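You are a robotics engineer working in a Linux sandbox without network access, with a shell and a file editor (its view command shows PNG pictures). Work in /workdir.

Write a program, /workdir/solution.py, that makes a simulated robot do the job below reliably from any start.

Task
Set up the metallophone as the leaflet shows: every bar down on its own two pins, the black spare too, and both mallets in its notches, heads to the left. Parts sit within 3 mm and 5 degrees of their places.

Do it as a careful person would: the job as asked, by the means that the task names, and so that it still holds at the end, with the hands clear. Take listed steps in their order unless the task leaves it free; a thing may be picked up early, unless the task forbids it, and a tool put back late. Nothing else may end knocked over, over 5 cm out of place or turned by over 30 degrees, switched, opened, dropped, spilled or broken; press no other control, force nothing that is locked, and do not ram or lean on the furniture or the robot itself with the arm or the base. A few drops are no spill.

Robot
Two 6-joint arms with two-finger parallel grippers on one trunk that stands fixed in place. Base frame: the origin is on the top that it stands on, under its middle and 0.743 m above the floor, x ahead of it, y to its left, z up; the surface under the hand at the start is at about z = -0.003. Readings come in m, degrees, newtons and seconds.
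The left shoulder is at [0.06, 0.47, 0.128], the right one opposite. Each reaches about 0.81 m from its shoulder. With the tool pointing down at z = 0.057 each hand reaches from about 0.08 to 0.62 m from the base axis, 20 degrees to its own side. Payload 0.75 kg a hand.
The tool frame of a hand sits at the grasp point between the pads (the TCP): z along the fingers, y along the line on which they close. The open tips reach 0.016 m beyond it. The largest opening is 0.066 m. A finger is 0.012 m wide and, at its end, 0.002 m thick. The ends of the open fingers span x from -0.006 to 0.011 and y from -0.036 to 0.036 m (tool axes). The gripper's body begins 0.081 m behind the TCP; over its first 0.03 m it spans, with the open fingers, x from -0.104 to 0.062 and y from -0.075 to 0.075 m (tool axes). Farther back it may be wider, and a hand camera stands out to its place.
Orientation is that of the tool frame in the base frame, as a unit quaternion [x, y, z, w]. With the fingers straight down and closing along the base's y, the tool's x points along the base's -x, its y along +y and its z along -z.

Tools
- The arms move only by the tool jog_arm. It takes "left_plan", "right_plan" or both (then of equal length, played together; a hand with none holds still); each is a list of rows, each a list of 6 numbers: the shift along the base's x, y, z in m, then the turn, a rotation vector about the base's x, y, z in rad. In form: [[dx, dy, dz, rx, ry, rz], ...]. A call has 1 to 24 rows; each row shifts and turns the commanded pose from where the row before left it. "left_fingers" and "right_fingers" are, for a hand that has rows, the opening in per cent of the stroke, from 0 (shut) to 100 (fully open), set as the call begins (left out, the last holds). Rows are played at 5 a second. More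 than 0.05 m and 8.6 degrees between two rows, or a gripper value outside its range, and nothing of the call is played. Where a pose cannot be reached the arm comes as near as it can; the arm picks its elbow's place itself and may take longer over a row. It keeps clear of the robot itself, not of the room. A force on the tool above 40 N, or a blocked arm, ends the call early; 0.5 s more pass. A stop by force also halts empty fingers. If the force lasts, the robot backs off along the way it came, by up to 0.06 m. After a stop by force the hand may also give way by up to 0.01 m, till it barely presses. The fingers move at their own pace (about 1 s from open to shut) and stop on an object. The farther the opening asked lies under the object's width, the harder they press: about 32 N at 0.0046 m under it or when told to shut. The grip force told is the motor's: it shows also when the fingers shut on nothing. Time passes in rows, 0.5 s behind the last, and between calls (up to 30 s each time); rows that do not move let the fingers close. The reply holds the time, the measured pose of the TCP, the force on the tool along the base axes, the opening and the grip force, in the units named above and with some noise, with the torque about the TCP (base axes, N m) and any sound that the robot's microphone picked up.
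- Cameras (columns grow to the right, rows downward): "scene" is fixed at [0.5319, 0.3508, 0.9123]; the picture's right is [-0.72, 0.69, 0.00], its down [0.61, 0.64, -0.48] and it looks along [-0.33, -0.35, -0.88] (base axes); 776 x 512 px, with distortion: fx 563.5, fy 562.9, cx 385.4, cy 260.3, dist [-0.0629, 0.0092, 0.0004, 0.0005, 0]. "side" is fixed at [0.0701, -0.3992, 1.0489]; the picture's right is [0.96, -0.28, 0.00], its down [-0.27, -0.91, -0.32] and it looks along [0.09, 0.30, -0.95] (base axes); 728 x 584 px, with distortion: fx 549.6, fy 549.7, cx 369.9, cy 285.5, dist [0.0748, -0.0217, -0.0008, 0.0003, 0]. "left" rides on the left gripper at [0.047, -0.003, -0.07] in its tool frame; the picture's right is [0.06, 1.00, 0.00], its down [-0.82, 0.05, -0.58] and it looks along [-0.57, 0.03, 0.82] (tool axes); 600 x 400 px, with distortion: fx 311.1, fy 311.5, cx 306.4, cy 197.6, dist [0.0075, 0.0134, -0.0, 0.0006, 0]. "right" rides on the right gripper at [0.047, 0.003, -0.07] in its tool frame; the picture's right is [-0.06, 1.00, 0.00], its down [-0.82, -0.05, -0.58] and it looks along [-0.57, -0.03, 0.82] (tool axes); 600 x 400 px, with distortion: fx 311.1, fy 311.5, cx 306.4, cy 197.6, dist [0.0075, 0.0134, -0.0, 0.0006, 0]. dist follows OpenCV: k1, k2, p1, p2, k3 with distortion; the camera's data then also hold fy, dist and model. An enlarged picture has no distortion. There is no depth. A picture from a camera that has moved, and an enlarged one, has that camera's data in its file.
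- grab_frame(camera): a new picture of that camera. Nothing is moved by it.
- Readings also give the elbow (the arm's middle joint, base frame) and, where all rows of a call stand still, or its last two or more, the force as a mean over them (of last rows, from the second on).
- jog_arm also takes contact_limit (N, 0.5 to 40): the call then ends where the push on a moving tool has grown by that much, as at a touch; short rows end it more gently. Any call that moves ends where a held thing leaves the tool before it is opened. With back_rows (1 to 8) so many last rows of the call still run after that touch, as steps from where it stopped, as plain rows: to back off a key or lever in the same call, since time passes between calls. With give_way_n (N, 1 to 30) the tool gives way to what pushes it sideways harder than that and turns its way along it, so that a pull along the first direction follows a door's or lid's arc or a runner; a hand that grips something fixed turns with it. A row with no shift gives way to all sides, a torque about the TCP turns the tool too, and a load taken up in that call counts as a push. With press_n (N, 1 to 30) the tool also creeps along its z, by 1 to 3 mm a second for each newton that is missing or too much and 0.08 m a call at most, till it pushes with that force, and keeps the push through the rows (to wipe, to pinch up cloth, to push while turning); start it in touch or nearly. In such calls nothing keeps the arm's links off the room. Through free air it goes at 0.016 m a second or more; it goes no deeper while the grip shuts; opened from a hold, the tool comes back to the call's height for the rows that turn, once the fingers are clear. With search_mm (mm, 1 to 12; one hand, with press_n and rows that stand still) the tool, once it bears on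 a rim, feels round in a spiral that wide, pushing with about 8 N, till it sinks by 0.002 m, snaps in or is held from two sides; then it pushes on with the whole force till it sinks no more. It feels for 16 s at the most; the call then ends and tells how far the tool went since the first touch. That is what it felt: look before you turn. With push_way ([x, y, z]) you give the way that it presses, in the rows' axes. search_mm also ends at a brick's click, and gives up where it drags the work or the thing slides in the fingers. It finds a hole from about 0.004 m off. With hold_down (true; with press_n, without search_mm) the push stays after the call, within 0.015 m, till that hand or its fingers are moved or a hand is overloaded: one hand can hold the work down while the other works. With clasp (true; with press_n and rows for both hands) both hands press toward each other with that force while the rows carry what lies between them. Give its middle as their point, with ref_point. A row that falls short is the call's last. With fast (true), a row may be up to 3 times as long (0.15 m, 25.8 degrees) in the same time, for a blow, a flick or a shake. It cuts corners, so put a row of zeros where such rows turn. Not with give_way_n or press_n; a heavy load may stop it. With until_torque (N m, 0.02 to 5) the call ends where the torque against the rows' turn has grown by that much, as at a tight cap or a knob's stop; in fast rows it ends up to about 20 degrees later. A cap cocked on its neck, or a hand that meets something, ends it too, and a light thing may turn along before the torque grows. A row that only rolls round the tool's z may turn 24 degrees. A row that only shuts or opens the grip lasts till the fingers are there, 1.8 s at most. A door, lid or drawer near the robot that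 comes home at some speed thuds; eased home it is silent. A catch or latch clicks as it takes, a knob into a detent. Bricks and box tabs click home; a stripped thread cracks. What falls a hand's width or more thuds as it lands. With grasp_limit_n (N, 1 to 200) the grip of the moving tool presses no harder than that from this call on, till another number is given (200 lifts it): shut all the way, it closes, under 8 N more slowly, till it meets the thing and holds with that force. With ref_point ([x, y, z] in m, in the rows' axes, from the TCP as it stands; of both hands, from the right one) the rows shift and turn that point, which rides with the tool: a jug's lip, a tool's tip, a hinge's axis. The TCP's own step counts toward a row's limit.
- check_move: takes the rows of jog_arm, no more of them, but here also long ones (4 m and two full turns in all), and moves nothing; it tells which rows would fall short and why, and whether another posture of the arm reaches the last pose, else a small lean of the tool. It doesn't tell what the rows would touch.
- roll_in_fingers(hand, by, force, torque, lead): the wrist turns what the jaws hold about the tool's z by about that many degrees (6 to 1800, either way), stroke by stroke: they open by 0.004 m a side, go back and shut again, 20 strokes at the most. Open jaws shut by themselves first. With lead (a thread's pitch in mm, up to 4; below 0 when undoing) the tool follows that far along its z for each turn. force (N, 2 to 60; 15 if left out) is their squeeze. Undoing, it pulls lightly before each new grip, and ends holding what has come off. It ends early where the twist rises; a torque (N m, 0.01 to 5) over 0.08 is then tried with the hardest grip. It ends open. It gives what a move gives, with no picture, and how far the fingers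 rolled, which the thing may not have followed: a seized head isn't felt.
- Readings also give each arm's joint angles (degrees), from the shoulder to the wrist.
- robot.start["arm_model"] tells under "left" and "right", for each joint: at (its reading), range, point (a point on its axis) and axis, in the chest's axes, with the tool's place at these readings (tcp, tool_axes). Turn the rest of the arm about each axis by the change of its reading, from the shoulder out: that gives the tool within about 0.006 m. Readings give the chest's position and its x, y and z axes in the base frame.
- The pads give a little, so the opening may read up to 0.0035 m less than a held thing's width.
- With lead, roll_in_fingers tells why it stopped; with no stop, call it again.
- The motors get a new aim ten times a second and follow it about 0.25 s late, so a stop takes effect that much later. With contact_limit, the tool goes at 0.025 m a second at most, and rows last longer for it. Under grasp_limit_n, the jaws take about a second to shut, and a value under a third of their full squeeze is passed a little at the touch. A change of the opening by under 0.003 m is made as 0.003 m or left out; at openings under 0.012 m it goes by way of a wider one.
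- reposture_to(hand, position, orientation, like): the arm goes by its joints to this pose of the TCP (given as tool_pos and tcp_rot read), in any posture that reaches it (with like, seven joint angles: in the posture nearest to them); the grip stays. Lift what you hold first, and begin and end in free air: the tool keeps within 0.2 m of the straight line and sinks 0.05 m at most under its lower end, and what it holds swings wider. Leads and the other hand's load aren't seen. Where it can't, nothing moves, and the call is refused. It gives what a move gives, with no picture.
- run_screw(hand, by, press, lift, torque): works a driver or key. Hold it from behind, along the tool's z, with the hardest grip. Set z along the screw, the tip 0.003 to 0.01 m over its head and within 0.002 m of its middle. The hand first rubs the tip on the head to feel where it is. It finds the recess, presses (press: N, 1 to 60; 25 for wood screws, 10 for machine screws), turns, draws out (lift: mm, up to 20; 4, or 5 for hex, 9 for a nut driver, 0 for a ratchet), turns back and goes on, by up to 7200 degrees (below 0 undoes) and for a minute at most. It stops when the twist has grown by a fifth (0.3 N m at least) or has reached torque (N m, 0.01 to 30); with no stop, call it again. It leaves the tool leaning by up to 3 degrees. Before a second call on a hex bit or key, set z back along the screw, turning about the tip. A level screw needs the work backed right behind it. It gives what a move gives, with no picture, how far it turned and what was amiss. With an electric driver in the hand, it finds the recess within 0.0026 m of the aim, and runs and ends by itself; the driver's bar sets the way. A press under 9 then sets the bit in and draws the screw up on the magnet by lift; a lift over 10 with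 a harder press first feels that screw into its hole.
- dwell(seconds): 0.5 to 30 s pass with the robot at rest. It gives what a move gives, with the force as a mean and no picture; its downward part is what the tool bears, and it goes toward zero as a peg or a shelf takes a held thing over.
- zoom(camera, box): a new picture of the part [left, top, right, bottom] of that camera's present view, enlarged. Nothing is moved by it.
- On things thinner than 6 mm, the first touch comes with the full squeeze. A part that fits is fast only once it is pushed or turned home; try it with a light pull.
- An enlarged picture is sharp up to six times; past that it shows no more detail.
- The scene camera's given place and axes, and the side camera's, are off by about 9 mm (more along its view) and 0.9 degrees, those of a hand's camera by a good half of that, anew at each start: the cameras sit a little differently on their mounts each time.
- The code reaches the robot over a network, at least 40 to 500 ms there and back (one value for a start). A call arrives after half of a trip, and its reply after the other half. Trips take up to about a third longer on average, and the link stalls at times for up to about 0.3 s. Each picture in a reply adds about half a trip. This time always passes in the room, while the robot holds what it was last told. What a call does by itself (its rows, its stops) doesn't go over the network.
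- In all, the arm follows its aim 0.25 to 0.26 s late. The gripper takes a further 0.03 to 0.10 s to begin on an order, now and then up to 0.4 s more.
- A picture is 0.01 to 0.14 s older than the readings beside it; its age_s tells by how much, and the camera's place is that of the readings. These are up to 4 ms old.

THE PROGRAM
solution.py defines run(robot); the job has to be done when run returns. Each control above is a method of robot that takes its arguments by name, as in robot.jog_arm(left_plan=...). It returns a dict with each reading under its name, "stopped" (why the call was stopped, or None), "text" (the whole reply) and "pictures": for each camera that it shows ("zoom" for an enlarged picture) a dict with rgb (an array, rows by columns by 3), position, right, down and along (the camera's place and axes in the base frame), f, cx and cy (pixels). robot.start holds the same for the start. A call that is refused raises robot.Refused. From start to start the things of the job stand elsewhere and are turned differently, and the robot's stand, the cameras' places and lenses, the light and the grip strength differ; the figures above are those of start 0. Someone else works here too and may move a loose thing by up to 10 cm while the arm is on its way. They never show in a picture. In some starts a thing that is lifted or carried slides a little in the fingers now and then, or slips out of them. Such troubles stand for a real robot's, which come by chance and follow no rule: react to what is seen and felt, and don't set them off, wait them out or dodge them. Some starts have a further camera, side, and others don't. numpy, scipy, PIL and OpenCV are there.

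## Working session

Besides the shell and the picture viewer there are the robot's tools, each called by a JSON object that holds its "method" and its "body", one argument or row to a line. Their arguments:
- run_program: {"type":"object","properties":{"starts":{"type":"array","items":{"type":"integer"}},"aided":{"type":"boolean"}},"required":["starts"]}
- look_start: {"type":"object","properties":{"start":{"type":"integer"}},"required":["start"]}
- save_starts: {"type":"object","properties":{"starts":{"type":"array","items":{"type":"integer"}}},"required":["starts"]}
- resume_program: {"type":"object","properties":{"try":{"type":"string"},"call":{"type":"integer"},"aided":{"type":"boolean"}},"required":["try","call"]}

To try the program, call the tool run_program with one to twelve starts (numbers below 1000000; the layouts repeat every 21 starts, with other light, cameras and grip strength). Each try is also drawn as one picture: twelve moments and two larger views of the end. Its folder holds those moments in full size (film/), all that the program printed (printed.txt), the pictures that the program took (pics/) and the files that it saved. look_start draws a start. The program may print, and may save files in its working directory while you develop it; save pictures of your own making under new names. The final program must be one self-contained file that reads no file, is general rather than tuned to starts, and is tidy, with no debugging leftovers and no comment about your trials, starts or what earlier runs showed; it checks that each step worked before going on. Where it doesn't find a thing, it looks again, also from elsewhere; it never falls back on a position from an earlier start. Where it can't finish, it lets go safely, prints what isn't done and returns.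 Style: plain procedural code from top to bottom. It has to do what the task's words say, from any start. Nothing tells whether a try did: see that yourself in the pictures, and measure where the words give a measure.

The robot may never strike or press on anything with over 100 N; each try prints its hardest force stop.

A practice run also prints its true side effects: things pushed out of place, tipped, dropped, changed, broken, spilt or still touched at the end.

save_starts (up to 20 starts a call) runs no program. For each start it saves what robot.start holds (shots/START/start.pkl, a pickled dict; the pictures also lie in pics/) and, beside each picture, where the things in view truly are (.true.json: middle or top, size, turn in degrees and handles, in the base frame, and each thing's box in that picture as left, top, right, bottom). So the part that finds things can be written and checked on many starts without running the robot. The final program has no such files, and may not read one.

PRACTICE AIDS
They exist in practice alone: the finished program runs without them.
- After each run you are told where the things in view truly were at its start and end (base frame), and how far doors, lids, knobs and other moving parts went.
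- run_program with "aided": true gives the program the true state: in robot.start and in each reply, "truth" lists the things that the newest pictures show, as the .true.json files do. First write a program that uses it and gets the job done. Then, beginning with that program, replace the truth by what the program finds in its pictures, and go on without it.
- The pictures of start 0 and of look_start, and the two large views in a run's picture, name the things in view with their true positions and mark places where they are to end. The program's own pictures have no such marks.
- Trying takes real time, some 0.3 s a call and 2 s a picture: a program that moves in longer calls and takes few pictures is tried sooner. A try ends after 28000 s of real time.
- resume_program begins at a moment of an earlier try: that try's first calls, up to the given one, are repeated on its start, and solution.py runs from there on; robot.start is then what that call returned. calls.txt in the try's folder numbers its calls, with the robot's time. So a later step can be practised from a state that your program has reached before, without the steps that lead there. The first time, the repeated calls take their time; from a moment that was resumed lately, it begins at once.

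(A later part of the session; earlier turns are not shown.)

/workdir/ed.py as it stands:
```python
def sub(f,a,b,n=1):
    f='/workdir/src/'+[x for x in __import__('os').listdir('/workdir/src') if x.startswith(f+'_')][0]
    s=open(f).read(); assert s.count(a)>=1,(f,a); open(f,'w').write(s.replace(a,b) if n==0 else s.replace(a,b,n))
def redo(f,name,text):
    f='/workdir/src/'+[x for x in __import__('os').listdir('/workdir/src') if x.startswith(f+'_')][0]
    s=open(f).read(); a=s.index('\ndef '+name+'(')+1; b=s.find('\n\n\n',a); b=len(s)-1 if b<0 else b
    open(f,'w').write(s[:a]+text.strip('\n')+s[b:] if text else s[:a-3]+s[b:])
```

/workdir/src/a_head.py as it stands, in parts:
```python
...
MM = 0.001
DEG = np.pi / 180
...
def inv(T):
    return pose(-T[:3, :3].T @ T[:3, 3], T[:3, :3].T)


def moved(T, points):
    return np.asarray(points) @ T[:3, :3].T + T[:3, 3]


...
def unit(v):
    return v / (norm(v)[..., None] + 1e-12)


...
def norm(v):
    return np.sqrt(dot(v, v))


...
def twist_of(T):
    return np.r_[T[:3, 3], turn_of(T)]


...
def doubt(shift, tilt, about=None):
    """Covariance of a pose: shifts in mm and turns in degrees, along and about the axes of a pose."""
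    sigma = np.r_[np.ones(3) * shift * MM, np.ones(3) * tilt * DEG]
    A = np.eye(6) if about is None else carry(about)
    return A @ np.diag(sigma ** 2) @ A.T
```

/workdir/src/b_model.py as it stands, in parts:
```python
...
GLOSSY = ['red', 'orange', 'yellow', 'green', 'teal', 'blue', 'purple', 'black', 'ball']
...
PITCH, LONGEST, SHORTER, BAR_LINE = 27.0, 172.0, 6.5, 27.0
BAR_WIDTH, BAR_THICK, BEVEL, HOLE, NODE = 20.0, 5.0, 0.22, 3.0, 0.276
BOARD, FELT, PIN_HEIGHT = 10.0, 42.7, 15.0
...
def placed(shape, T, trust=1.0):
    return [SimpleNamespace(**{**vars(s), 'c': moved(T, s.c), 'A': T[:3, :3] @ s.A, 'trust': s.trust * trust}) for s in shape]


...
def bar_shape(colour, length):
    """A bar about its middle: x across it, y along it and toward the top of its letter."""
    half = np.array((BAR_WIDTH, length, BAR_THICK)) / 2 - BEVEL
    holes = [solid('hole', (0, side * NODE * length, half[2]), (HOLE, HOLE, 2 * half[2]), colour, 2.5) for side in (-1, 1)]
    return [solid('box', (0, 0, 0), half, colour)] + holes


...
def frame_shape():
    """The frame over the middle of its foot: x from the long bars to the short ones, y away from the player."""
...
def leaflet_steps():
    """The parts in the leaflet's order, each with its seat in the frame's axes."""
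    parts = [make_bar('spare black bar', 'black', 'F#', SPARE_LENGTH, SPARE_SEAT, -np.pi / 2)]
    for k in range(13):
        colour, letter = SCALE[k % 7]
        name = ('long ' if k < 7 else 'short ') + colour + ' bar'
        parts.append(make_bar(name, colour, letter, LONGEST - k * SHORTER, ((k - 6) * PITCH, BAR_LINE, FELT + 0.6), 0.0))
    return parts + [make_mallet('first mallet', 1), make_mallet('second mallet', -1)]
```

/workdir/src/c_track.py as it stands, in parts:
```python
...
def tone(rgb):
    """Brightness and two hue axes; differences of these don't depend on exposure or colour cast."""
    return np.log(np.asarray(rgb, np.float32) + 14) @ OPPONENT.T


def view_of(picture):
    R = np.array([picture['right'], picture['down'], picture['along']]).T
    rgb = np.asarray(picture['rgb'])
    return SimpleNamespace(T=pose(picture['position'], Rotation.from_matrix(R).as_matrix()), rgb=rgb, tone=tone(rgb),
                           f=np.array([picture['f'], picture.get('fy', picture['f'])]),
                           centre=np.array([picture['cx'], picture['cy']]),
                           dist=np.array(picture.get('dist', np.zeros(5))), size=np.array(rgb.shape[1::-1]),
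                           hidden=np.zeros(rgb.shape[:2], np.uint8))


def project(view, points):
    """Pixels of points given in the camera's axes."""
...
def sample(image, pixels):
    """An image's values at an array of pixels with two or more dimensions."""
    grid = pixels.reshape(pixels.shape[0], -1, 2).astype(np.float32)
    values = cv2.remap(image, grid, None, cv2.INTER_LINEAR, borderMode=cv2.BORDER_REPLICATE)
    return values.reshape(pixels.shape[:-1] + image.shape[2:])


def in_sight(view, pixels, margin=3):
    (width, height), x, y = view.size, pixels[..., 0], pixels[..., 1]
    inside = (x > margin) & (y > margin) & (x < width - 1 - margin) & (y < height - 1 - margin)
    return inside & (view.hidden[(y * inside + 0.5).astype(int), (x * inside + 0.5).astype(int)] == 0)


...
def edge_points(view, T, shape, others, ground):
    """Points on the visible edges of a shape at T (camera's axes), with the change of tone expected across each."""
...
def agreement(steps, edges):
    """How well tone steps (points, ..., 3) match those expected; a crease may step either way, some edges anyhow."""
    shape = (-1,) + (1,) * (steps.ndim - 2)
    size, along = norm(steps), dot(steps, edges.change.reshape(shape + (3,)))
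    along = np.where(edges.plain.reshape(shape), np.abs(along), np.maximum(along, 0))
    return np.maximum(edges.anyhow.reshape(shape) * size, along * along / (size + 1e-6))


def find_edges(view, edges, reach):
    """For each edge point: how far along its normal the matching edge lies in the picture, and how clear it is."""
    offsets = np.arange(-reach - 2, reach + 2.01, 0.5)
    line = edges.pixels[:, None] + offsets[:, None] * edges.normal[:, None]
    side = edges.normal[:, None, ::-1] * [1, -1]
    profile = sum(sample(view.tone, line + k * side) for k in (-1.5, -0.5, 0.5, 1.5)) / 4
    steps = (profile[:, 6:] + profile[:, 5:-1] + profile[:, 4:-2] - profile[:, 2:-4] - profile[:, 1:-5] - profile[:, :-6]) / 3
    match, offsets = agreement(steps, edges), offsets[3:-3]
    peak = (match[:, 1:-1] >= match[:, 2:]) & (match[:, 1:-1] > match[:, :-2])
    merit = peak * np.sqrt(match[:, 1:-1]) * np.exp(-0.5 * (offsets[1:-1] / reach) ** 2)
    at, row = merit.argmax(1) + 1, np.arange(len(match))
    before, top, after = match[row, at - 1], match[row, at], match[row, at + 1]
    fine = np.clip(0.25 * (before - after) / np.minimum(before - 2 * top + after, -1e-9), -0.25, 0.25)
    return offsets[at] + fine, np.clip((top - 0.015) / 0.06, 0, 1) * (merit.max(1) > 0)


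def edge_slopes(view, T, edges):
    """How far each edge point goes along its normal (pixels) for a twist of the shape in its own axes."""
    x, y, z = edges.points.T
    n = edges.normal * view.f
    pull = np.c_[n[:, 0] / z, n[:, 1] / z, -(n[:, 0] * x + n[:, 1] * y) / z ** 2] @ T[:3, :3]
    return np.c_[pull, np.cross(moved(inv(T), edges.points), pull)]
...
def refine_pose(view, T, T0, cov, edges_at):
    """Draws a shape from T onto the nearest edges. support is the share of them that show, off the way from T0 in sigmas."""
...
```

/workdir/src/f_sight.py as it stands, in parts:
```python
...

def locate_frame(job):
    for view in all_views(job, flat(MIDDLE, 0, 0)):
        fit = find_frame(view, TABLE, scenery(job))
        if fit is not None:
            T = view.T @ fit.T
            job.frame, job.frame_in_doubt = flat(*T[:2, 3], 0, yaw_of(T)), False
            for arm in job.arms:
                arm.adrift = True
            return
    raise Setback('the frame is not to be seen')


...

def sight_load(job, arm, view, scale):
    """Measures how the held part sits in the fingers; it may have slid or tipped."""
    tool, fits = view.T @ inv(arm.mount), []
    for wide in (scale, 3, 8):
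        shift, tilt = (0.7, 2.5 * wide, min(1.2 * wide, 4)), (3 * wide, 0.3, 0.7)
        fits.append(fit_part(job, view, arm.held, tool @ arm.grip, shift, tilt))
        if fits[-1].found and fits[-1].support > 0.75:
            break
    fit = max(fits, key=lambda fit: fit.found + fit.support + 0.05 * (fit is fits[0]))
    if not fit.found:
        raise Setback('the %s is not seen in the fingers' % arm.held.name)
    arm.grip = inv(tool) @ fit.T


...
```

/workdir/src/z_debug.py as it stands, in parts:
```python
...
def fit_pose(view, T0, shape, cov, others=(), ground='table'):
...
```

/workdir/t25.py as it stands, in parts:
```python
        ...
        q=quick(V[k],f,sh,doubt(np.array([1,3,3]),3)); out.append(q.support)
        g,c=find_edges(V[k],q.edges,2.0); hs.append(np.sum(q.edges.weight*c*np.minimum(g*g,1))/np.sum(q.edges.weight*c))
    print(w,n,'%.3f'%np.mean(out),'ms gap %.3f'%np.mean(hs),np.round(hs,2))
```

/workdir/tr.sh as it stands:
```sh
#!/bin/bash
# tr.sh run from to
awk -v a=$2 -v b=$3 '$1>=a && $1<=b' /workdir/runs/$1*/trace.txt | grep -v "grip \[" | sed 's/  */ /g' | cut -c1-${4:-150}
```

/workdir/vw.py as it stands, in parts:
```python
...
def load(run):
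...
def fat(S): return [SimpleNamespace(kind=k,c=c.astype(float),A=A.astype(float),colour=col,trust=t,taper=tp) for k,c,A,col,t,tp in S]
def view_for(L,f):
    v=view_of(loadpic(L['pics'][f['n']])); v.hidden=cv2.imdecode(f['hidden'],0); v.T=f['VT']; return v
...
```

View /workdir/m0.png

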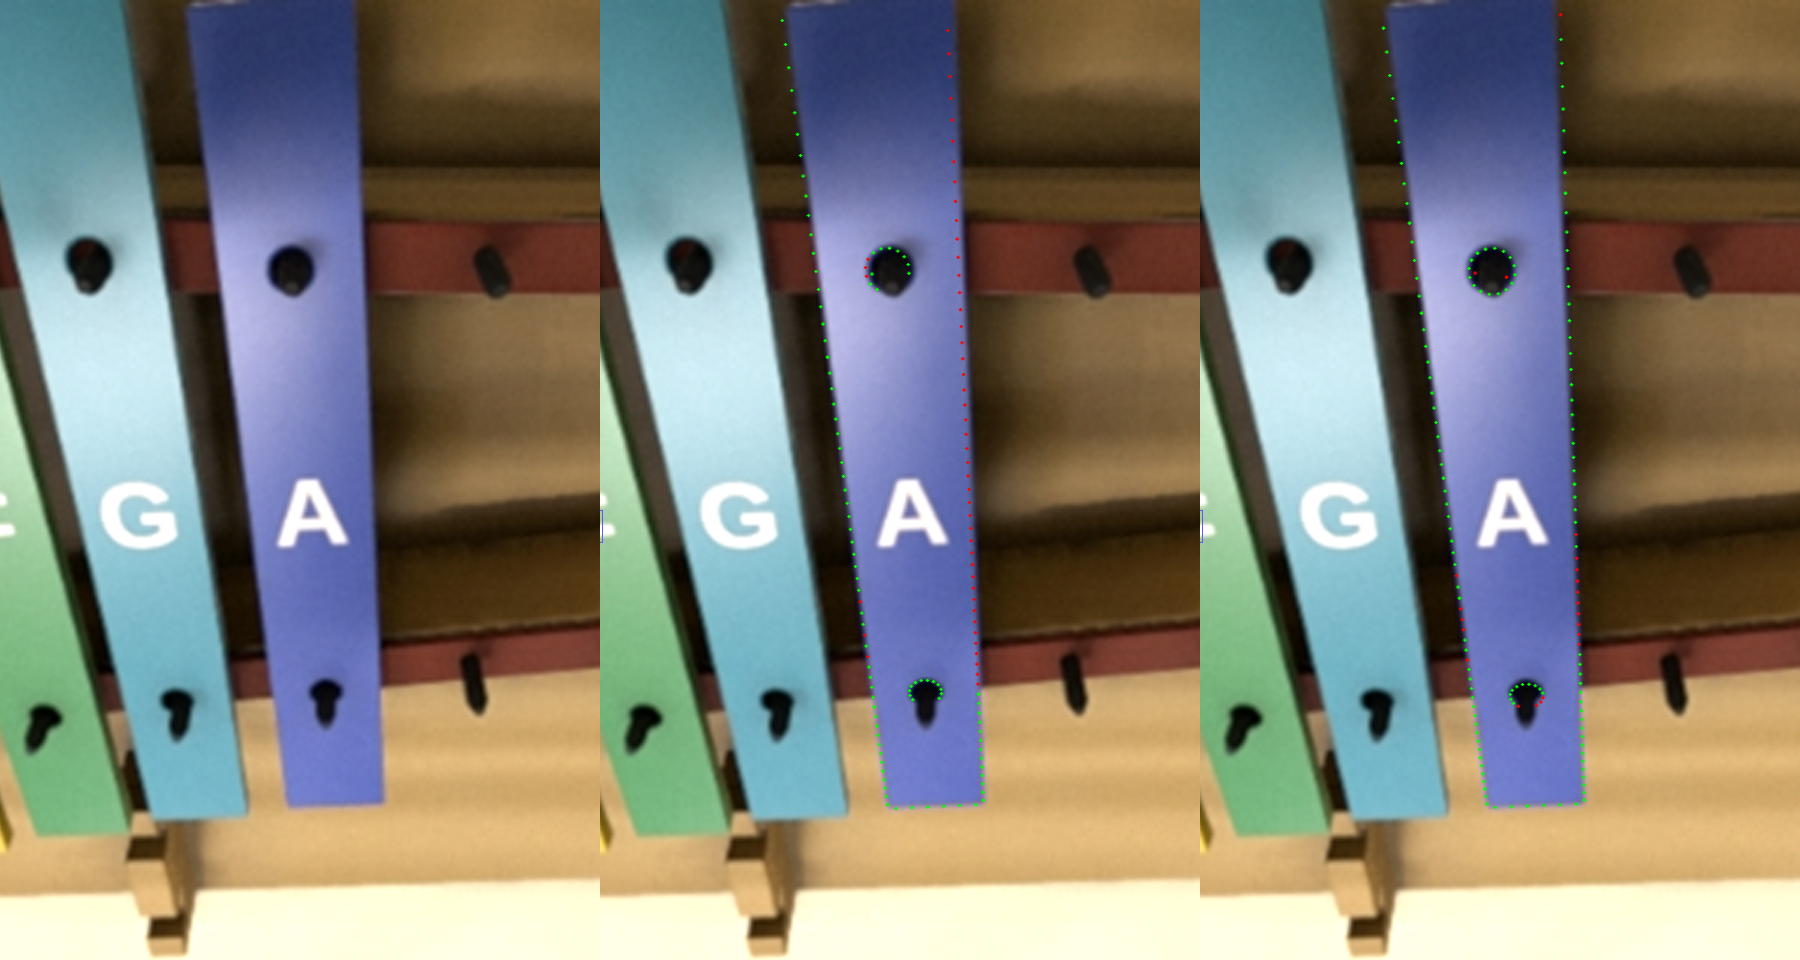

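```bash
cd /workdir && cat > t35.py <<'E'
from vw import *
def widths(L,k):
    f=L['fits'][k]; v=view_for(L,f); T=f['T0']; sh=fat(f['shape']); half=sh[0].A[1,1]; out=[]
    for y in np.linspace(-0.9,0.9,13)*half:
        px=project(v,moved(T,[(-0.01,y,0.0025),(0.01,y,0.0025)]))
        if not in_sight(v,px,6).all(): continue
        n=unit(px[1]-px[0]); t=unit(project(v,moved(T,(0,y+MM,0.0025)))-px.mean(0)); res=[]
        o=np.arange(-6,6.01,0.25)
        for tf in (lambda x:np.log(x+14),lambda x:x,lambda x:x**1.5,lambda x:x**2.2):
            im=tf(v.rgb.astype(np.float32)); e=[];sg=[]
            for p in px:
                pr=sum(sample(im,(p+o[:,None]*n+j*t)[None])[0] for j in range(-3,4)); d=np.diff(pr,axis=0); m=norm(d); a=m.argmax()
                g=(d@unit(d[a])).clip(0)*(np.abs(np.arange(len(d))-a)<12); c=(o[1:]-0.125)@g/g.sum(); e.append(c); sg.append(g.sum()/g.max()*0.25/2.5)
            res.append(e[1]-e[0])
        out.append([px[0,1],norm(px[1]-px[0]),*res,np.mean(sg)])
    return np.array(out)
np.set_printoptions(precision=2)
L=load(19); print(widths(L,139))
for run in (19,20):
    L=load(run)
    for k,f in enumerate(L['fits']):
        if f['caller']=='guesses' and abs(f['cov'][2,2]-0.0008**2)<1e-9:
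            w=widths(L,k); print(run,k,f['what'],L['pics'][f['n']][-9:-4],np.median(w,0)[1:],'near',w[w[:,0].argsort()[:3]].mean(0)[2:6])
E
python3 t35.py
```

```text
[[261.46  33.32  -0.31  -0.18  -0.11   0.03   1.02]
 [248.96  34.43  -0.25  -0.15   0.     0.11   0.97]
 [235.6   35.61  -0.41  -0.33  -0.29  -0.22   0.83]
 [221.29  36.87   0.77   0.09  -0.25  -0.69   0.86]
 [205.93  38.23   1.05   0.22  -0.27  -0.79   0.89]
 [189.4   39.7    1.38   0.31  -0.17  -0.69   0.86]
 [171.54  41.29   0.65  -0.07  -0.44  -0.9    0.89]
 [152.2   43.01   0.96   0.2   -0.23  -0.74   0.89]
 [131.17  44.88   0.87   0.01  -0.4   -0.89   0.89]
 [108.22  46.94   0.62  -0.12  -0.5   -0.94   0.91]
 [ 83.04  49.2    0.26  -0.32  -0.63  -1.     0.88]
 [ 55.29  51.7    0.79  -0.04  -0.46  -0.94   0.92]
 [ 24.48  54.5    1.22   0.29  -0.14  -0.7    1.06]]
19 37 black right [38.53  2.03  2.05  2.11  2.19  0.79] near [2.22 2.36 2.42 2.49]
19 52 red _left [39.65 -0.15 -0.26 -0.29 -0.45  0.78] near [-0.37 -0.32 -0.4  -0.7 ]
19 70 orange right [40.61  0.44  0.16 -0.02 -0.22  0.9 ] near [ 0.17 -0.08 -0.27 -0.55]
19 86 yellow _left [40.52  0.22  0.07 -0.1  -0.34  0.63] near [ 0.35  0.17 -0.01 -0.25]
19 110 green right [40.66  0.76  0.2  -0.07 -0.36  0.81] near [ 0.78  0.25 -0.03 -0.36]
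19 122 teal _left [41.31  0.3  -0.05 -0.23 -0.48  0.7 ] near [ 0.5   0.06 -0.22 -0.52]
19 139 blue right [41.29  0.77 -0.04 -0.27 -0.74  0.89] near [ 0.76 -0.03 -0.41 -0.88]
19 142 blue right [40.55  1.05  0.23 -0.27 -0.69  1.07] near [ 0.84  0.04 -0.49 -1.01]
19 154 blue right [41.53  0.67  0.02 -0.3  -0.73  0.91] near [ 0.81 -0.   -0.49 -1.  ]
19 157 blue right [40.41  0.88  0.04 -0.28 -0.73  1.07] near [ 0.73 -0.07 -0.48 -1.08]
19 174 blue right [42.01  0.73 -0.01 -0.35 -0.8   0.89] near [ 0.82  0.01 -0.42 -0.92]
19 177 blue right [39.99  0.93  0.23 -0.28 -0.73  1.09] near [ 0.86  0.04 -0.44 -0.97]
19 193 blue right [41.67  0.78 -0.   -0.28 -0.78  0.89] near [ 0.83  0.02 -0.46 -1.01]
19 196 blue right [40.14  0.94  0.2  -0.22 -0.67  1.05] near [ 0.93  0.07 -0.32 -0.82]
19 211 blue right [41.61  0.73 -0.03 -0.35 -0.83  0.9 ] near [ 0.72 -0.01 -0.47 -0.94]
19 214 blue right [40.23  0.91  0.12 -0.2  -0.71  1.08] near [ 0.88  0.03 -0.43 -0.99]
19 231 blue right [41.4   0.77  0.   -0.34 -0.8   0.91] near [ 0.72 -0.03 -0.43 -0.93]
19 234 blue right [40.39  0.98  0.25 -0.21 -0.6   1.05] near [ 0.82  0.03 -0.41 -0.94]
19 250 blue right [41.5   0.74 -0.03 -0.34 -0.83  0.88] near [ 0.74 -0.03 -0.53 -0.99]
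19 253 blue right [40.35  1.03  0.23 -0.24 -0.63  1.08] near [ 0.9   0.06 -0.37 -0.88]
19 270 blue right [41.78  0.71 -0.07 -0.4  -0.89  0.88] near [ 0.74 -0.06 -0.53 -1.06]
19 273 blue right [40.55  1.08  0.23 -0.21 -0.61  1.02] near [ 1.08  0.16 -0.27 -0.87]
19 287 blue right [42.06  0.82 -0.08 -0.31 -0.74  0.87] near [ 0.81  0.01 -0.39 -0.89]
19 301 purple _left [43.09  0.25 -0.1  -0.33 -0.57  0.75] near [ 0.36 -0.04 -0.31 -0.63]
19 319 red right [41.29  0.27 -0.06 -0.36 -0.63  1.05] near [-0.03 -0.32 -0.57 -0.96]
19 344 orange right [42.69  0.51  0.11 -0.17 -0.62  0.88] near [ 0.3  -0.06 -0.33 -0.68]
19 347 orange right [41.15  0.6   0.3   0.05 -0.26  0.9 ] near [ 0.4   0.16 -0.03 -0.31]
19 359 yellow right [41.74  0.71  0.34  0.09 -0.24  0.81] near [ 0.29 -0.01 -0.22 -0.49]
19 382 green right [42.68  0.27 -0.17 -0.46 -0.9   0.83] near [ 0.05 -0.57 -0.88 -1.23]
19 385 green right [42.34  0.15 -0.43 -0.62 -0.99  0.84] near [ 0.07 -0.38 -0.64 -0.96]
19 403 teal right [42.1   0.74  0.13 -0.17 -0.58  0.89] near [ 0.83  0.19 -0.21 -0.66]
19 406 teal right [42.31 -0.06 -0.71 -0.88 -1.38  0.84] near [-0.21 -1.   -1.39 -1.83]
19 433 teal right [42.21  0.92  0.24 -0.14 -0.6   0.91] near [ 0.52 -0.16 -0.44 -0.84]
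20 29 black _left [38.27  4.13  4.45  4.63  4.92  0.76] near [3.15 5.25 5.43 5.69]
20 54 red right [42.01 -0.24 -0.18 -0.32 -0.56  0.76] near [-0.6  -0.67 -0.73 -0.84]
20 83 orange right [43.26  0.13 -0.08 -0.26 -0.49  0.82] near [-0.01 -0.21 -0.38 -0.64]
20 107 yellow right [43.39  0.24  0.06 -0.05 -0.22  0.66] near [ 0.3   0.07 -0.08 -0.28]
20 122 green right [44.74 -0.04 -0.18 -0.23 -0.43  0.66] near [-0.12 -0.26 -0.35 -0.46]
20 137 teal _left [39.07  0.02 -0.12 -0.26 -0.44  0.62] near [ 0.02 -0.19 -0.31 -0.45]
20 152 blue right [45.02  0.06 -0.16 -0.26 -0.62  0.71] near [-0.03 -0.43 -0.68 -0.97]
20 169 purple _left [39.97  0.08 -0.22 -0.36 -0.67  0.61] near [ 0.1  -0.3  -0.71 -0.95]
20 183 red right [45.11 -0.02 -0.07 -0.25 -0.49  0.73] near [ 0.15 -0.07 -0.21 -0.42]
20 213 orange _left [40.05 -0.07 -0.26 -0.39 -0.5   0.74] near [-0.35 -0.45 -0.56 -0.76]
20 225 yellow right [44.52  0.3   0.04 -0.13 -0.36  0.69] near [ 0.15 -0.05 -0.2  -0.39]
20 238 green right [45.08  0.05 -0.18 -0.18 -0.32  0.76] near [-0.11 -0.3  -0.45 -0.68]
20 249 teal _left [41.37 -0.18 -0.5  -0.47 -0.7   0.77] near [-0.55 -0.75 -0.83 -1.03]
```

```bash
cd /workdir && python3 - <<'E'
from ed import *
redo('c','find_edges','''
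def find_edges(view, edges, reach):
    """For each edge point: how far along its normal the matching edge lies in the picture, and how clear it is.

    Tones tell which edge it is; the plain pixel values tell where, since blur doesn't shift their steepest place.
    """
    offsets = np.arange(-reach - 2, reach + 2.01, 0.5)
    line = edges.pixels[:, None] + offsets[:, None] * edges.normal[:, None]
    side = edges.normal[:, None, ::-1] * [1, -1]
    profile = sum(sample(view.rgb, line + k * side) for k in (-1.5, -0.5, 0.5, 1.5)) / 4
    profile = (profile[:, :-2] + profile[:, 1:-1] + profile[:, 2:]) / 3
    steps = tone(profile[:, 4:]) - tone(profile[:, :-4])
    match, offsets = agreement(steps, edges), offsets[3:-3]
    steep = match * norm(profile[:, 4:] - profile[:, :-4]) / (norm(steps) + 1e-6)
    peak = (steep[:, 1:-1] >= steep[:, 2:]) & (steep[:, 1:-1] > steep[:, :-2])
    merit = peak * np.sqrt(match[:, 1:-1]) * np.exp(-0.5 * (offsets[1:-1] / reach) ** 2)
    at, row = merit.argmax(1) + 1, np.arange(len(match))
    before, top, after = steep[row, at - 1], steep[row, at], steep[row, at + 1]
    fine = np.clip(0.25 * (before - after) / np.minimum(before - 2 * top + after, -1e-9), -0.25, 0.25)
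    return offsets[at] + fine, np.clip((match[row, at] - 0.015) / 0.06, 0, 1) * (merit.max(1) > 0)
''')
sub('c',"rgb = np.asarray(picture['rgb'])","rgb = np.asarray(picture['rgb'], np.float32)")
E
cat t25.py
```

```text
from vw import *
L=load(14)
def quick(v,f,sh,cov):
    ot=fat(f['others']); return refine_pose(v,f['T'],f['T'],cov,lambda X:edge_points(v,X,sh,ot,f['ground']))
V={}
ks=[20,26,32,55,59,65,79,86,88,94,100,110]
for k in ks: V[k]=view_for(L,L['fits'][k])
for w,n in ((19.4,.276),(19.7,.276),(20,.276),(20.3,.276),(20.6,.276),(20,.272),(20,.274),(20,.278),(20,.28)):
    out=[];hs=[]
    for k in ks:
        f=L['fits'][k]; ln=f['shape'][0][2][1,1]*2/MM; import dev; dev.BAR_WIDTH=w; dev.NODE=n; sh=bar_shape(f['what'],ln)
        q=quick(V[k],f,sh,doubt(np.array([1,3,3]),3)); out.append(q.support)
        g,c=find_edges(V[k],q.edges,2.0); hs.append(np.sum(q.edges.weight*c*np.minimum(g*g,1))/np.sum(q.edges.weight*c))
    print(w,n,'%.3f'%np.mean(out),'ms gap %.3f'%np.mean(hs),np.round(hs,2))
```

```bash
cd /workdir && cat > t36.py <<'E'
from vw import *
from collections import defaultdict
R=defaultdict(list)
def quick(v,f,sh,cov):
    ot=fat(f['others']); return refine_pose(v,f['T'],f['T'],cov,lambda X:edge_points(v,X,sh,ot,f['ground']))
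FS=frame_shape()
for run in sys.argv[1:]:
    L=load(run)
    for k,f in enumerate(L['fits']):
        if f['what']=='frame' and f['support']>0.66 and f['caller']!='locate_frame' and k%2:
            sh=FS+placed(fat(f['shape'])[len(FS):],np.eye(4),0)
        elif f['what'] in GLOSSY[:8] and f['support']>0.8 and f['caller']=='sight_load' and k%2:
            sh=bar_shape(f['what'],np.round((f['shape'][0][2][1,1]*2/MM+0.44)*2)/2)
        else: continue
        v=view_for(L,f); q=quick(v,f,sh,doubt(3,2)); e=q.edges
        g,c=find_edges(v,e,2.5); loc=moved(inv(q.T),e.points); mm=g*e.points[:,2]/v.f[0]/MM
        for o,p,a,b,px in zip(e.owner,loc,mm,c,g):
            s=sh[o]; u=np.linalg.solve(s.A,p-s.c)
            if s.kind=='box':
                ax=np.argmin(np.abs(u)); key=('bar' if len(sh)<4 else '%s %.0fx%.0f'%(s.colour,s.A[0,0]/MM,s.A[1,1]/MM))+' along '+'xyz'[ax]+(' top' if u[2]>0.9 else ' low' if u[2]<-0.9 and ax!=2 else '')
                if ax==2: key=key.replace(' top','')
            elif s.kind=='hole': key='hole '+('top' if u[2]>-0.5 else 'low')+(' side' if abs(u[0])>0.7 else ' out' if u[1]*s.c[1]>0 else ' in')
            else: key='pin %.2f'%s.taper
            R[key].append((a,b,px))
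for key in sorted(R):
    a=np.array(R[key]); ok=a[:,1]>0.5
    if len(a)>60: print('%-28s n %5d clear %.2f  mm q25 %.2f med %.2f q75 %.2f   within %.2f'%(key,len(a),ok.mean(),*np.percentile(a[ok,0],(25,50,75)),(np.abs(a[ok,2])<1.2).mean()))
E
python3 t36.py 19 20
```

```text
bar along x low              n   299 clear 1.00  mm q25 -0.04 med -0.01 q75 0.00   within 1.00
bar along x top              n   764 clear 1.00  mm q25 -0.05 med -0.01 q75 0.05   within 0.99
bar along y top              n 10593 clear 1.00  mm q25 -0.01 med 0.05 q75 0.12   within 0.99
bar along z                  n   111 clear 1.00  mm q25 -0.10 med -0.04 q75 0.02   within 1.00
felt 180x5 along x           n    95 clear 0.93  mm q25 -0.16 med -0.05 q75 0.03   within 0.82
felt 180x5 along x low       n  6064 clear 0.97  mm q25 -0.25 med -0.08 q75 0.03   within 0.84
felt 180x5 along x top       n  5532 clear 0.91  mm q25 -0.12 med -0.03 q75 0.02   within 0.96
felt 180x5 along y top       n   231 clear 1.00  mm q25 -0.17 med -0.06 q75 0.00   within 1.00
felt 180x5 along z           n   120 clear 0.97  mm q25 -0.26 med -0.13 q75 -0.01   within 0.89
felt 6x10 along y low        n    61 clear 0.92  mm q25 -1.00 med -0.51 q75 -0.18   within 0.88
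felt 6x10 along z            n    85 clear 0.96  mm q25 -0.16 med -0.03 q75 0.14   within 0.94
hole low in                  n   246 clear 0.99  mm q25 -0.12 med -0.05 q75 -0.00   within 1.00
hole low side                n    61 clear 0.93  mm q25 -0.05 med -0.02 q75 0.01   within 1.00
hole top in                  n   659 clear 0.99  mm q25 -0.12 med 0.01 q75 0.09   within 0.96
hole top out                 n   629 clear 1.00  mm q25 -0.02 med 0.04 q75 0.11   within 0.98
hole top side                n  1328 clear 0.98  mm q25 -0.04 med 0.03 q75 0.12   within 0.94
pin 0.45                     n  3133 clear 0.98  mm q25 -0.16 med 0.00 q75 0.12   within 0.90
pin 1.00                     n  7886 clear 0.89  mm q25 -0.13 med 0.03 q75 0.14   within 0.90
wood 190x118 along x top     n  3128 clear 0.97  mm q25 -0.08 med 0.02 q75 0.11   within 0.98
wood 190x118 along y top     n   991 clear 0.98  mm q25 -0.07 med 0.05 q75 0.17   within 0.94
wood 5x11 along x top        n   277 clear 0.95  mm q25 -0.00 med 0.16 q75 0.43   within 0.95
wood 5x11 along y low        n   348 clear 0.65  mm q25 -1.07 med -0.34 q75 0.48   within 0.55
wood 5x11 along y top        n   664 clear 0.85  mm q25 -0.49 med -0.20 q75 -0.01   within 0.96
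wood 5x11 along z            n   297 clear 0.91  mm q25 -0.61 med -0.19 q75 0.11   within 0.73
wood 5x28 along x low        n    69 clear 0.90  mm q25 -0.59 med -0.31 q75 0.08   within 0.82
wood 5x28 along x top        n    67 clear 0.75  mm q25 -0.89 med -0.03 q75 0.55   within 0.68
wood 5x28 along y low        n   680 clear 0.65  mm q25 -0.37 med -0.16 q75 0.13   within 0.87
wood 5x28 along y top        n   339 clear 0.77  mm q25 -0.27 med 0.16 q75 0.55   within 0.77
wood 5x28 along z            n   393 clear 0.91  mm q25 -0.36 med -0.07 q75 0.14   within 0.95
wood 5x4 along x low         n   167 clear 0.83  mm q25 -0.39 med 0.33 q75 0.93   within 0.63
wood 5x4 along x top         n   547 clear 0.95  mm q25 -0.03 med 0.15 q75 0.30   within 0.98
wood 5x4 along y low         n   217 clear 0.85  mm q25 -0.44 med 0.09 q75 0.96   within 0.57
wood 5x4 along y top         n   415 clear 0.87  mm q25 -0.24 med -0.01 q75 0.31   within 0.87
wood 5x4 along z             n   575 clear 0.92  mm q25 -0.66 med -0.22 q75 0.01   within 0.74
```

```bash
cd /workdir && cat > t37.py <<'E'
from vw import *
import dev
for run in sys.argv[1:]:
    L=load(run); rows=[]
    for k,f in enumerate(L['fits']):
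        if f['caller']=='guesses' and abs(f['cov'][2,2]-0.0008**2)<1e-9 and not (f['what']=='blue' and k>150):
            v=view_for(L,f); g=[x for x in L['fits'][:k] if x['what']=='frame'][-1]
            fr=refine_pose(v,g['T'],g['T0'],g['cov'],lambda X:edge_points(v,X,frame_shape()+placed(fat(g['shape'])[len(frame_shape()):],np.eye(4),0),fat(g['others']),'table'))
            T0=fr.T@inv(g['T'])@f['T0']; row=[]
            for bev in (0.22,0.1,0.0):
                dev.BEVEL=bev; sh=bar_shape(f['what'],np.round((f['shape'][0][2][1,1]*2/MM+0.44)*2)/2)
                q=fit_pose(v,T0,sh,doubt(np.array([2,4,5]),np.array([6,2,1.5])),fat(f['others']),'wood'); d=twist_of(inv(T0)@q.T)
                near=np.sign(inv(T0)[1,3]); row+=[q.support,d[2]/MM,near*d[3]/DEG]
            rows.append(row)
    rows=np.array(rows); np.set_printoptions(precision=2); print(rows); print(rows.mean(0),rows.std(0))
E
python3 t37.py 19 20
```

```text
[[ 0.94  1.28  0.7   0.95  0.21  0.21  0.95 -0.7  -0.21]
 [ 0.99  1.64  0.8   0.99  0.41  0.29  1.   -0.59 -0.15]
 [ 1.    3.07  1.57  1.    1.68  1.01  0.99  0.7   0.48]
 [ 0.99  2.24  1.29  1.    1.03  0.79  1.    0.07  0.39]
 [ 0.98  2.41  1.55  0.97  1.25  0.91  0.99  0.26  0.19]
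 [ 0.99  1.44  1.2   0.99  0.51  0.75  0.99 -0.13  0.43]
 [ 0.98  2.9   1.66  0.98  1.65  1.1   0.99  0.61  0.64]
 [ 0.99  2.59  1.63  0.99  1.4   1.08  0.99  0.4   0.62]
 [ 1.    2.09  1.08  1.    1.09  0.72  1.    0.24  0.41]
 [ 0.96  1.28  1.37  0.96  0.28  0.86  0.98 -0.57  0.39]
 [ 0.96  1.85  1.37  0.97  0.91  0.89  0.99 -0.27  0.5 ]
 [ 0.98  1.94  1.51  0.99  0.73  0.75  0.99 -0.08  0.27]
 [ 0.99  2.19  1.22  0.99  0.7   0.41  0.99 -0.25 -0.12]
 [ 0.94  1.86  2.01  0.96  0.61  1.35  0.96 -0.37  0.84]
 [ 1.    1.73  1.84  1.    0.66  1.26  0.99 -0.9   0.79]
 [ 0.97  2.98  1.44  0.99  1.76  1.04  1.    0.73  0.66]
 [ 0.92  1.85  1.6   0.94  0.19  1.37  0.94 -1.07  1.19]
 [ 0.93  2.19  1.75  0.95  0.75  0.95  0.96 -0.32  0.36]]
[ 0.97  2.08  1.42  0.98  0.88  0.87  0.98 -0.12  0.43] [0.03 0.53 0.33 0.02 0.49 0.32 0.02 0.52 0.35]
[[ 0.98  0.6   1.03  1.   -0.57  0.36  1.   -1.75 -0.28]
 [ 0.97  1.67  1.09  0.97  0.49  0.55  0.97 -0.49  0.1 ]
 [ 0.99  1.94  1.41  0.99  0.71  0.84  0.98 -0.16  0.43]
 [ 1.    2.16  1.47  1.    0.86  0.85  1.   -0.06  0.41]
 [ 0.98  2.11  1.49  0.98  0.97  0.93  0.98  0.08  0.49]
 [ 0.99  1.58  1.34  0.99  0.47  0.73  0.99 -0.38  0.29]
 [ 0.94  1.58  1.62  0.96  0.27  0.98  0.95 -0.67  0.5 ]
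 [ 0.98  1.68  0.97  0.97  0.49  0.35  0.97 -0.52 -0.15]
 [ 0.99  1.02  1.05  0.99 -0.07  0.49  0.99 -1.02 -0.01]
 [ 0.99  2.01  1.37  0.99  0.83  0.77  0.99 -0.19  0.25]
 [ 0.97  2.18  1.57  0.99  1.01  0.96  0.98 -0.06  0.45]
 [ 0.99  1.44  1.26  0.99  0.35  0.69  0.99 -0.65  0.15]]
[ 0.98  1.67  1.3   0.98  0.48  0.71  0.98 -0.49  0.22] [0.02 0.46 0.21 0.01 0.44 0.21 0.01 0.49 0.25]
```

```bash
cd /workdir && python3 - <<'E'
from ed import *
sub('b',"BAR_WIDTH, BAR_THICK, BEVEL, HOLE, NODE = 20.0, 5.0, 0.22, 3.0, 0.276","BAR_WIDTH, BAR_THICK, HOLE, NODE = 20.0, 5.0, 3.0, 0.276")
sub('b',"BAR_THICK)) / 2 - BEVEL","BAR_THICK)) / 2")
sub('b',"FELT + 0.6","FELT + 0.3")
E
for a in "020 440" "020 536" "020 542" "019 721" "019 756" "019 843"; do set -- $a; ./tr.sh $1 $2 $2 100 | grep fit; done
```

```text
 440 1016.5 fit#256 blue sup 0.88 n 199 off 0.2 [ 0. 0. -0.] [ 0. 0. -0.] 0.9 1.0 0.8
 440 1016.5 fit#257 frame sup 0.70 n 17 off 0.5 [-0.1 0. -0. ] [ 0.3 -0.1 0. ] 
 536 1300.9 fit#309 ball sup 0.98 n 84 off 1.1 [-0.7 0.3 -2.8] [ 1.6 -0. -0.2] 1.0 1.0
 536 1300.9 fit#310 frame sup 0.55 n 54 off 1.1 [-3.2 0.3 -1.3] [-0.2 2.7 0.9] 
 536 1300.9 fit#311 frame sup 0.51 n 51 off 0.4 [-1.7 0.3 1.6] [1.2 1.4 0.2] 
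 542 1322.4 fit#316 ball sup 0.88 n 74 off 1.2 [-0.6 0.7 -3.2] [ 2. 0. -0.4] 1.0 0.8
 542 1322.4 fit#317 frame sup 0.57 n 54 off 0.1 [ 0. -0.9 0.1] [ 0.1 0.1 -0.2] 
 542 1322.4 fit#318 frame sup 0.54 n 51 off 0.2 [-0.6 -0.9 -0.1] [ 0.1 0.9 -0.3] 
 721 1766.4 fit#507 blue sup 0.65 n 125 off 0.6 [ 0.1 -0.1 0.1] [ 0.5 -0. 0.3] 0.8 0.4 0.6
 721 1766.4 fit#508 blue sup 0.67 n 129 off 0.4 [ 0.1 -0.1 0.1] [0.5 0. 0.2] 0.8 0.4 0.6
 721 1766.4 fit#509 blue sup 0.65 n 125 off 0.5 [ 0.1 -0.1 0.1] [ 0.4 -0. 0.3] 0.8 0.4 0.6
 721 1766.4 fit#510 frame sup 0.49 n 75 off 1.1 [-0.2 2.1 1.7] [ 0.6 0.3 -0.5] 
 721 1766.4 fit#511 frame sup 0.52 n 79 off 0.6 [-0.5 2.6 2.9] [ 0.8 0.9 -0.6] 
 756 1849.4 fit#536 blue sup 0.53 n 99 off 3.0 [-0.1 0.6 1.7] [-3.1 0. 0.1] 0.6 0.2 0.6
 756 1849.4 fit#537 blue sup 0.65 n 124 off 2.2 [0.4 1.1 5.5] [-9.6 0. 0.7] 0.7 0.7 0.5
 756 1849.4 fit#538 blue sup 0.62 n 118 off 1.8 [0.7 1.1 5.6] [-9.4 0. 0.2] 0.6 0.7 0.5
 756 1849.4 fit#539 frame sup 0.47 n 77 off 1.4 [-0.1 -1. -1.7] [-0.4 -0.2 -0.1] 
 756 1849.4 fit#540 frame sup 0.51 n 84 off 0.4 [-0.6 0.1 -2.1] [-0.3 -0.4 -0.7] 
 843 2103.5 fit#591 ball sup 0.88 n 84 off 0.8 [-0.1 1.2 1.4] [-0.9 0. 0.2] 1.0 0.8
 843 2103.5 fit#592 frame sup 0.46 n 66 off 0.9 [0.7 5.6 6.7] [-0.2 -0.7 0.3] 
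 843 2103.5 fit#593 frame sup 0.50 n 70 off 0.5 [1.2 5.7 9.1] [ 0.7 -0.9 0.2] 
```

```bash
cd /workdir && python3 vw.py 20 3 1 256+257 309+310 316+317 && cp m0.png m1.png && python3 vw.py 19 3 1 507+510 537+539 591+592 && python3 -c "
from PIL import Image; import numpy as np
Image.fromarray(np.vstack([np.array(Image.open(f)) for f in ('m1.png','m0.png')])).save('m0.png')"
```

```text
(169, 169)
(267, 267)
```

View /workdir/m0.png

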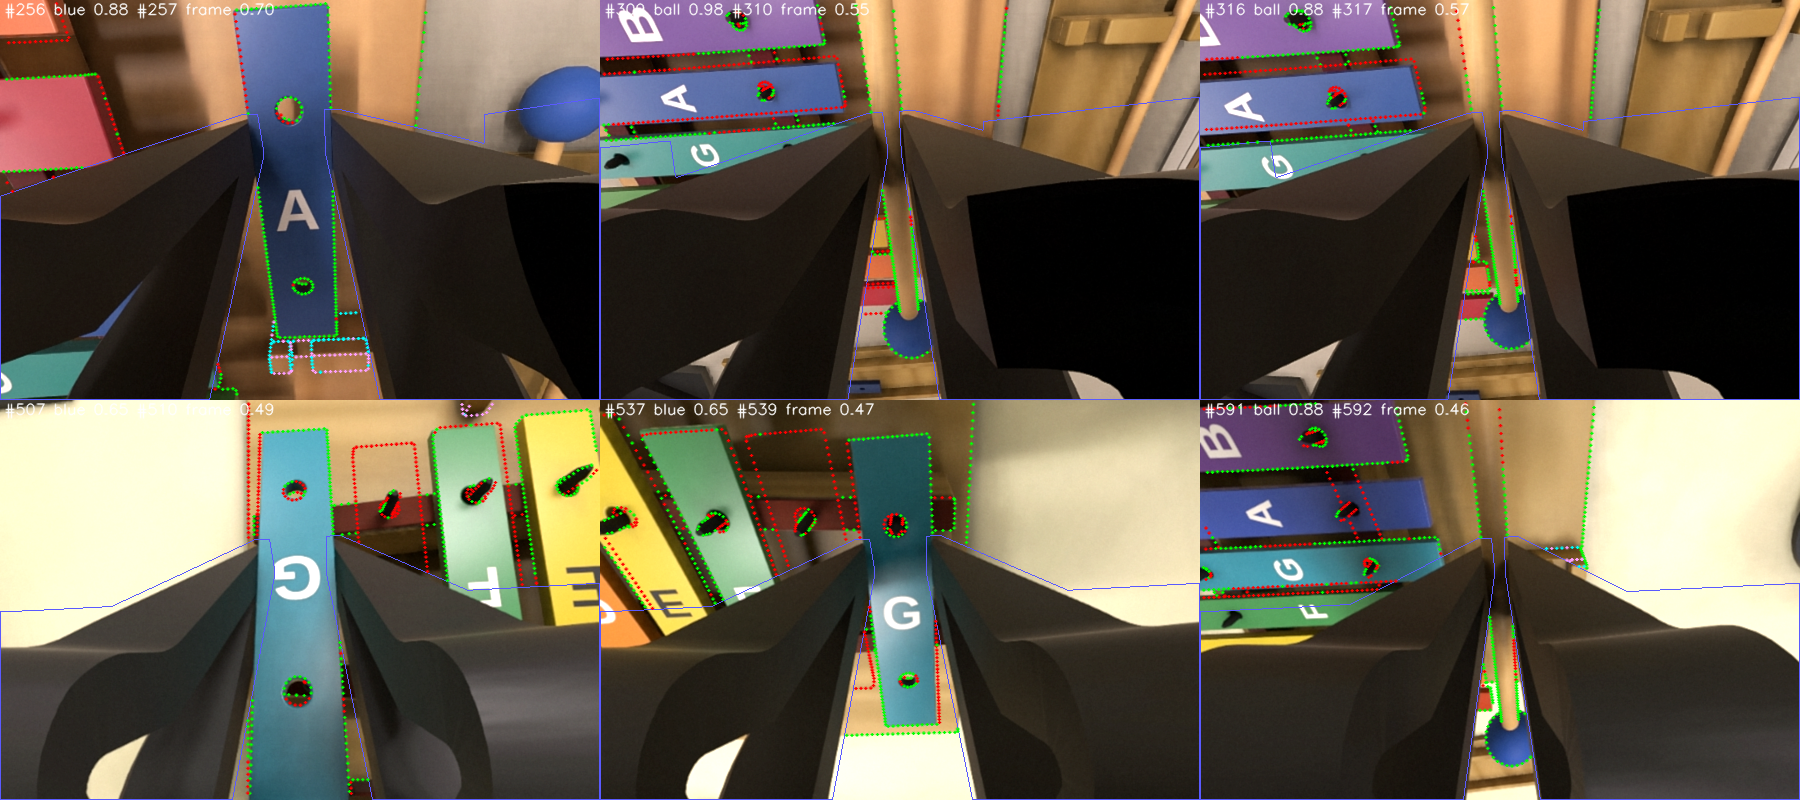

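```bash
cd /workdir && ./tr.sh 019 645 645 110 | grep -v misfit; ./tr.sh 019 679 683 110 | tail -n +9 | grep -v misfit | head -22; echo; ./tr.sh 020 496 511 140 | grep -v "misfit\|off_col"
```

```text
 645 1584.9 fit#401 frame sup 0.66 n 196 off 0.9 [ 1.9 1.1 -1.8] [ 0.4 -0.3 -0. ] 
 645 1584.9 fit#402 frame sup 0.67 n 199 off 0.3 [ 1.9 1.1 -1.9] [ 0.4 -0.3 -0. ] 
 645 1584.9 fit#403 teal sup 0.70 n 82 off 1.0 [-0.2 0.5 0.4] [-0.2 -0.2 -0.6] 0.6 1.0 0.8
 645 1584.9 off_colour 0.05
 645 1584.9 spot h 54 s-teal:0.68
 645 1584.9 fit#404 teal sup 0.85 n 117 off 1.1 [ 0. 3.3 -2.6] [-2.5 -0.5 -1.4] 0.9 0.7 0.6
 645 1584.9 off_colour 0.05
 645 1584.9 at [ 280.9 -228.8 51.7] yaw -95.6 tilt -2.5 
 645 1584.9 advance ======== short teal bar
 645 1584.9 plan right cost 3.4 way 1 place 12 open 25 lean 0 seat
 645 1584.9 inspect
 679 1668.1 spot h 55 s-blue:0.82
 679 1668.1 fit#435 teal sup 0.67 n 92 off 0.3 [-0.4 -0.2 1.8] [-0.4 -0.1 0.7] 0.7 0.8 0.5
 679 1668.1 off_colour 0.07
 679 1668.1 spot h 37 s-teal:0.66
 679 1668.1 fit#436 teal sup 0.67 n 91 off 3.1 [ 0.2 -2.6 10. ] [-0.6 -0.8 4.1] 0.7 0.9 0.5
 679 1668.1 off_colour 0.07
 679 1668.1 spot h 3 
 679 1668.1 spot h 34 s-teal:0.60
 679 1668.1 fit#437 teal sup 0.67 n 92 off 3.4 [-1.4 -3.2 12.8] [-0.7 0.1 -4.3] 0.7 0.8 0.5
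 679 1668.1 off_colour 0.07
 679 1668.1 spot h 52 s-teal:0.81
 679 1668.1 fit#438 teal sup 0.66 n 91 off 2.0 [-0.5 2.6 -3.7] [-1.9 -0.2 2.8] 0.7 0.7 0.5
 679 1668.1 off_colour 0.07
 679 1668.1 at [ 286.7 -230.5 46.3] yaw -94.7 tilt -0.2 SEATED
 679 1668.1 advance ======== short blue bar
 679 1668.1 plan right cost 5.4 way -1 place -12 open 28 lean 0 seat
 679 1668.1 inspect
 680 1674.5 travel r [ 268.3 -228.8 113.6] left [-1.4 -2.4 -3.2] [-0.4 0.5 -0.2] w 65.7
 681 1674.5 fit#439 frame sup 0.67 n 186 off 0.8 [-0.2 -0.4 0.8] [-0.5 -0.1 -0.1] 
 681 1674.5 fit#440 frame sup 0.67 n 183 off 0.2 [ 0.2 -0.7 -0. ] [-0.3 -0.1 0.2] 
 681 1674.5 spot h 52 s-blue:0.81
 681 1674.5 fit#441 blue sup 0.80 n 127 off 1.6 [ 0.3 -0.7 2. ] [ 0.1 0.1 -2.4] 0.9 0.5 0.6

 496 1187.7 travel r [ 310.1 -469.9 220. ] left [ 0.1 -1.4 0.9] [ 0.2 -0.5 -0.7] w 66.0
 497 1187.7 fit#292 frame sup 0.73 n 178 off 0.8 [-1.3 0.8 -1.7] [ 0.2 -0.1 -0.8] 
 497 1187.7 fit#293 frame sup 0.38 n 90 off 1.1 [-4.5 -0.4 -0.8] [0.4 0.3 1. ] 
 497 1187.7 fit#294 frame sup 0.37 n 88 off 1.9 [-6.3 -1.9 -0.5] [-0.9 0.5 -1.9] 
 497 1187.7 fit#295 frame sup 0.30 n 73 off 1.1 [ 1.4 -1.8 0.5] [-0.3 0.3 1.1] 
 497 1187.7 plan right cost 10.7 way -1 place -18 open 40 lean 10 RELAY
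 497 1187.7 inspect
 499 1204.2 travel r [ 360.4 -345.3 103.1] left [ 0.4 -2.4 -2.2] [-0.4 0.4 -0.3] w 66.0
 500 1204.2 spot h 5 s-blue:1.02
 500 1204.2 fit#296 blue sup 0.95 n 123 off 0.7 [-0.1 -0.8 3.8] [-2.7 -0.6 0.5] 1.0 0.7 1.0
 500 1204.2 at [ 334.9 -350.7 8.7] yaw 99.9 tilt -2.7 
 500 1204.2 plan right cost 10.1 way -1 place -18 open 40 lean 10 RELAY
 500 1204.2 take
 501 1212.5 down r [ 347.7 -348.4 39.2] left [ 1.2 0.7 -0.3] [ 0.2 -0.1 -0. ] w 39.9
 502 1212.5 fit#297 blue sup 0.16 n 33 off 1.7 [ 2.5 2.7 -0.8] [-0.1 -0.1 0.3] 0.2 0.1 0.0
 502 1212.5 fit#298 blue sup 0.45 n 84 off 3.4 [-16.5 -2.4 -0.2] [ 0.4 -0. 1.5] 0.4 0.0 1.0
 502 1212.5 tip [ 0.5 -21.1 14.2] False
 502 1212.5 SETBACK the short blue bar is not seen under the hand
 502 1212.5 advance ======== short blue bar
 502 1212.5 plan right cost 10.1 way -1 place -18 open 40 lean 10 RELAY
 502 1212.5 inspect
 503 1219.5 go r [ 349. -347.6 103. ] left [-3.1 -0.2 0.1] [0.4 0.1 0.2] w 39.9
 504 1221.3 travel r [ 359.5 -346.4 103.1] left [ 1.6 -2.8 -2.1] [-0.7 0.3 0.1] w 66.0
 505 1221.3 spot h 9 s-blue:1.03
 505 1221.3 fit#299 blue sup 0.93 n 111 off 1.5 [-0.3 -0.3 2.3] [-2.9 0.6 2. ] 1.0 0.6 0.9
 505 1221.3 at [ 288.6 -376.5 11. ] yaw 100.3 tilt -2.9 
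 505 1221.3 plan right cost 10.1 way -1 place -18 open 40 lean 10 RELAY
 505 1221.3 take
 506 1227.8 travel r [ 301.4 -374.2 103. ] left [ 2.1 -0.4 2.3] [ 0.2 -0.2 -0.2] w 66.0
 507 1231.7 down r [ 301.4 -374.2 41.5] left [ 0.5 -0.8 -2.4] [-0. 0.5 -0.3] w 39.9
 508 1231.7 fit#300 blue sup 0.95 n 188 off 1.9 [-1.1 0.8 -5. ] [ 2.1 -0.1 -0.2] 0.9 0.9 0.9
 508 1231.7 tip [ 0.3 -20.2 18. ] True
 509 1234.9 go r [ 301.5 -375.3 17.1] left [ 5.8 1.4 10.5] [ 0.6 -2.1 0.2] w 39.6
 510 1234.9 fit#301 blue sup 0.96 n 212 off 3.3 [ 0.8 -6.7 -0.9] [ 0.3 -0.2 0.1] 1.0 0.9 1.0
 510 1234.9 tip [ -0.4 -19. 7.2] True
 511 1237.1 !! stopped in row 7 (right hand): the force on the tool passed its limit at 45 N (the readings are from after the stop); the com
 511 1237.1 SETBACK the right arm was stopped: stopped in row 7 (right hand): the force on the tool passed its limit at 45 N (the readings a
 511 1237.1 advance ======== short blue bar
 511 1237.1 plan right cost 9.5 way -1 place -18 open 40 lean 10 RELAY
 511 1237.1 inspect
```

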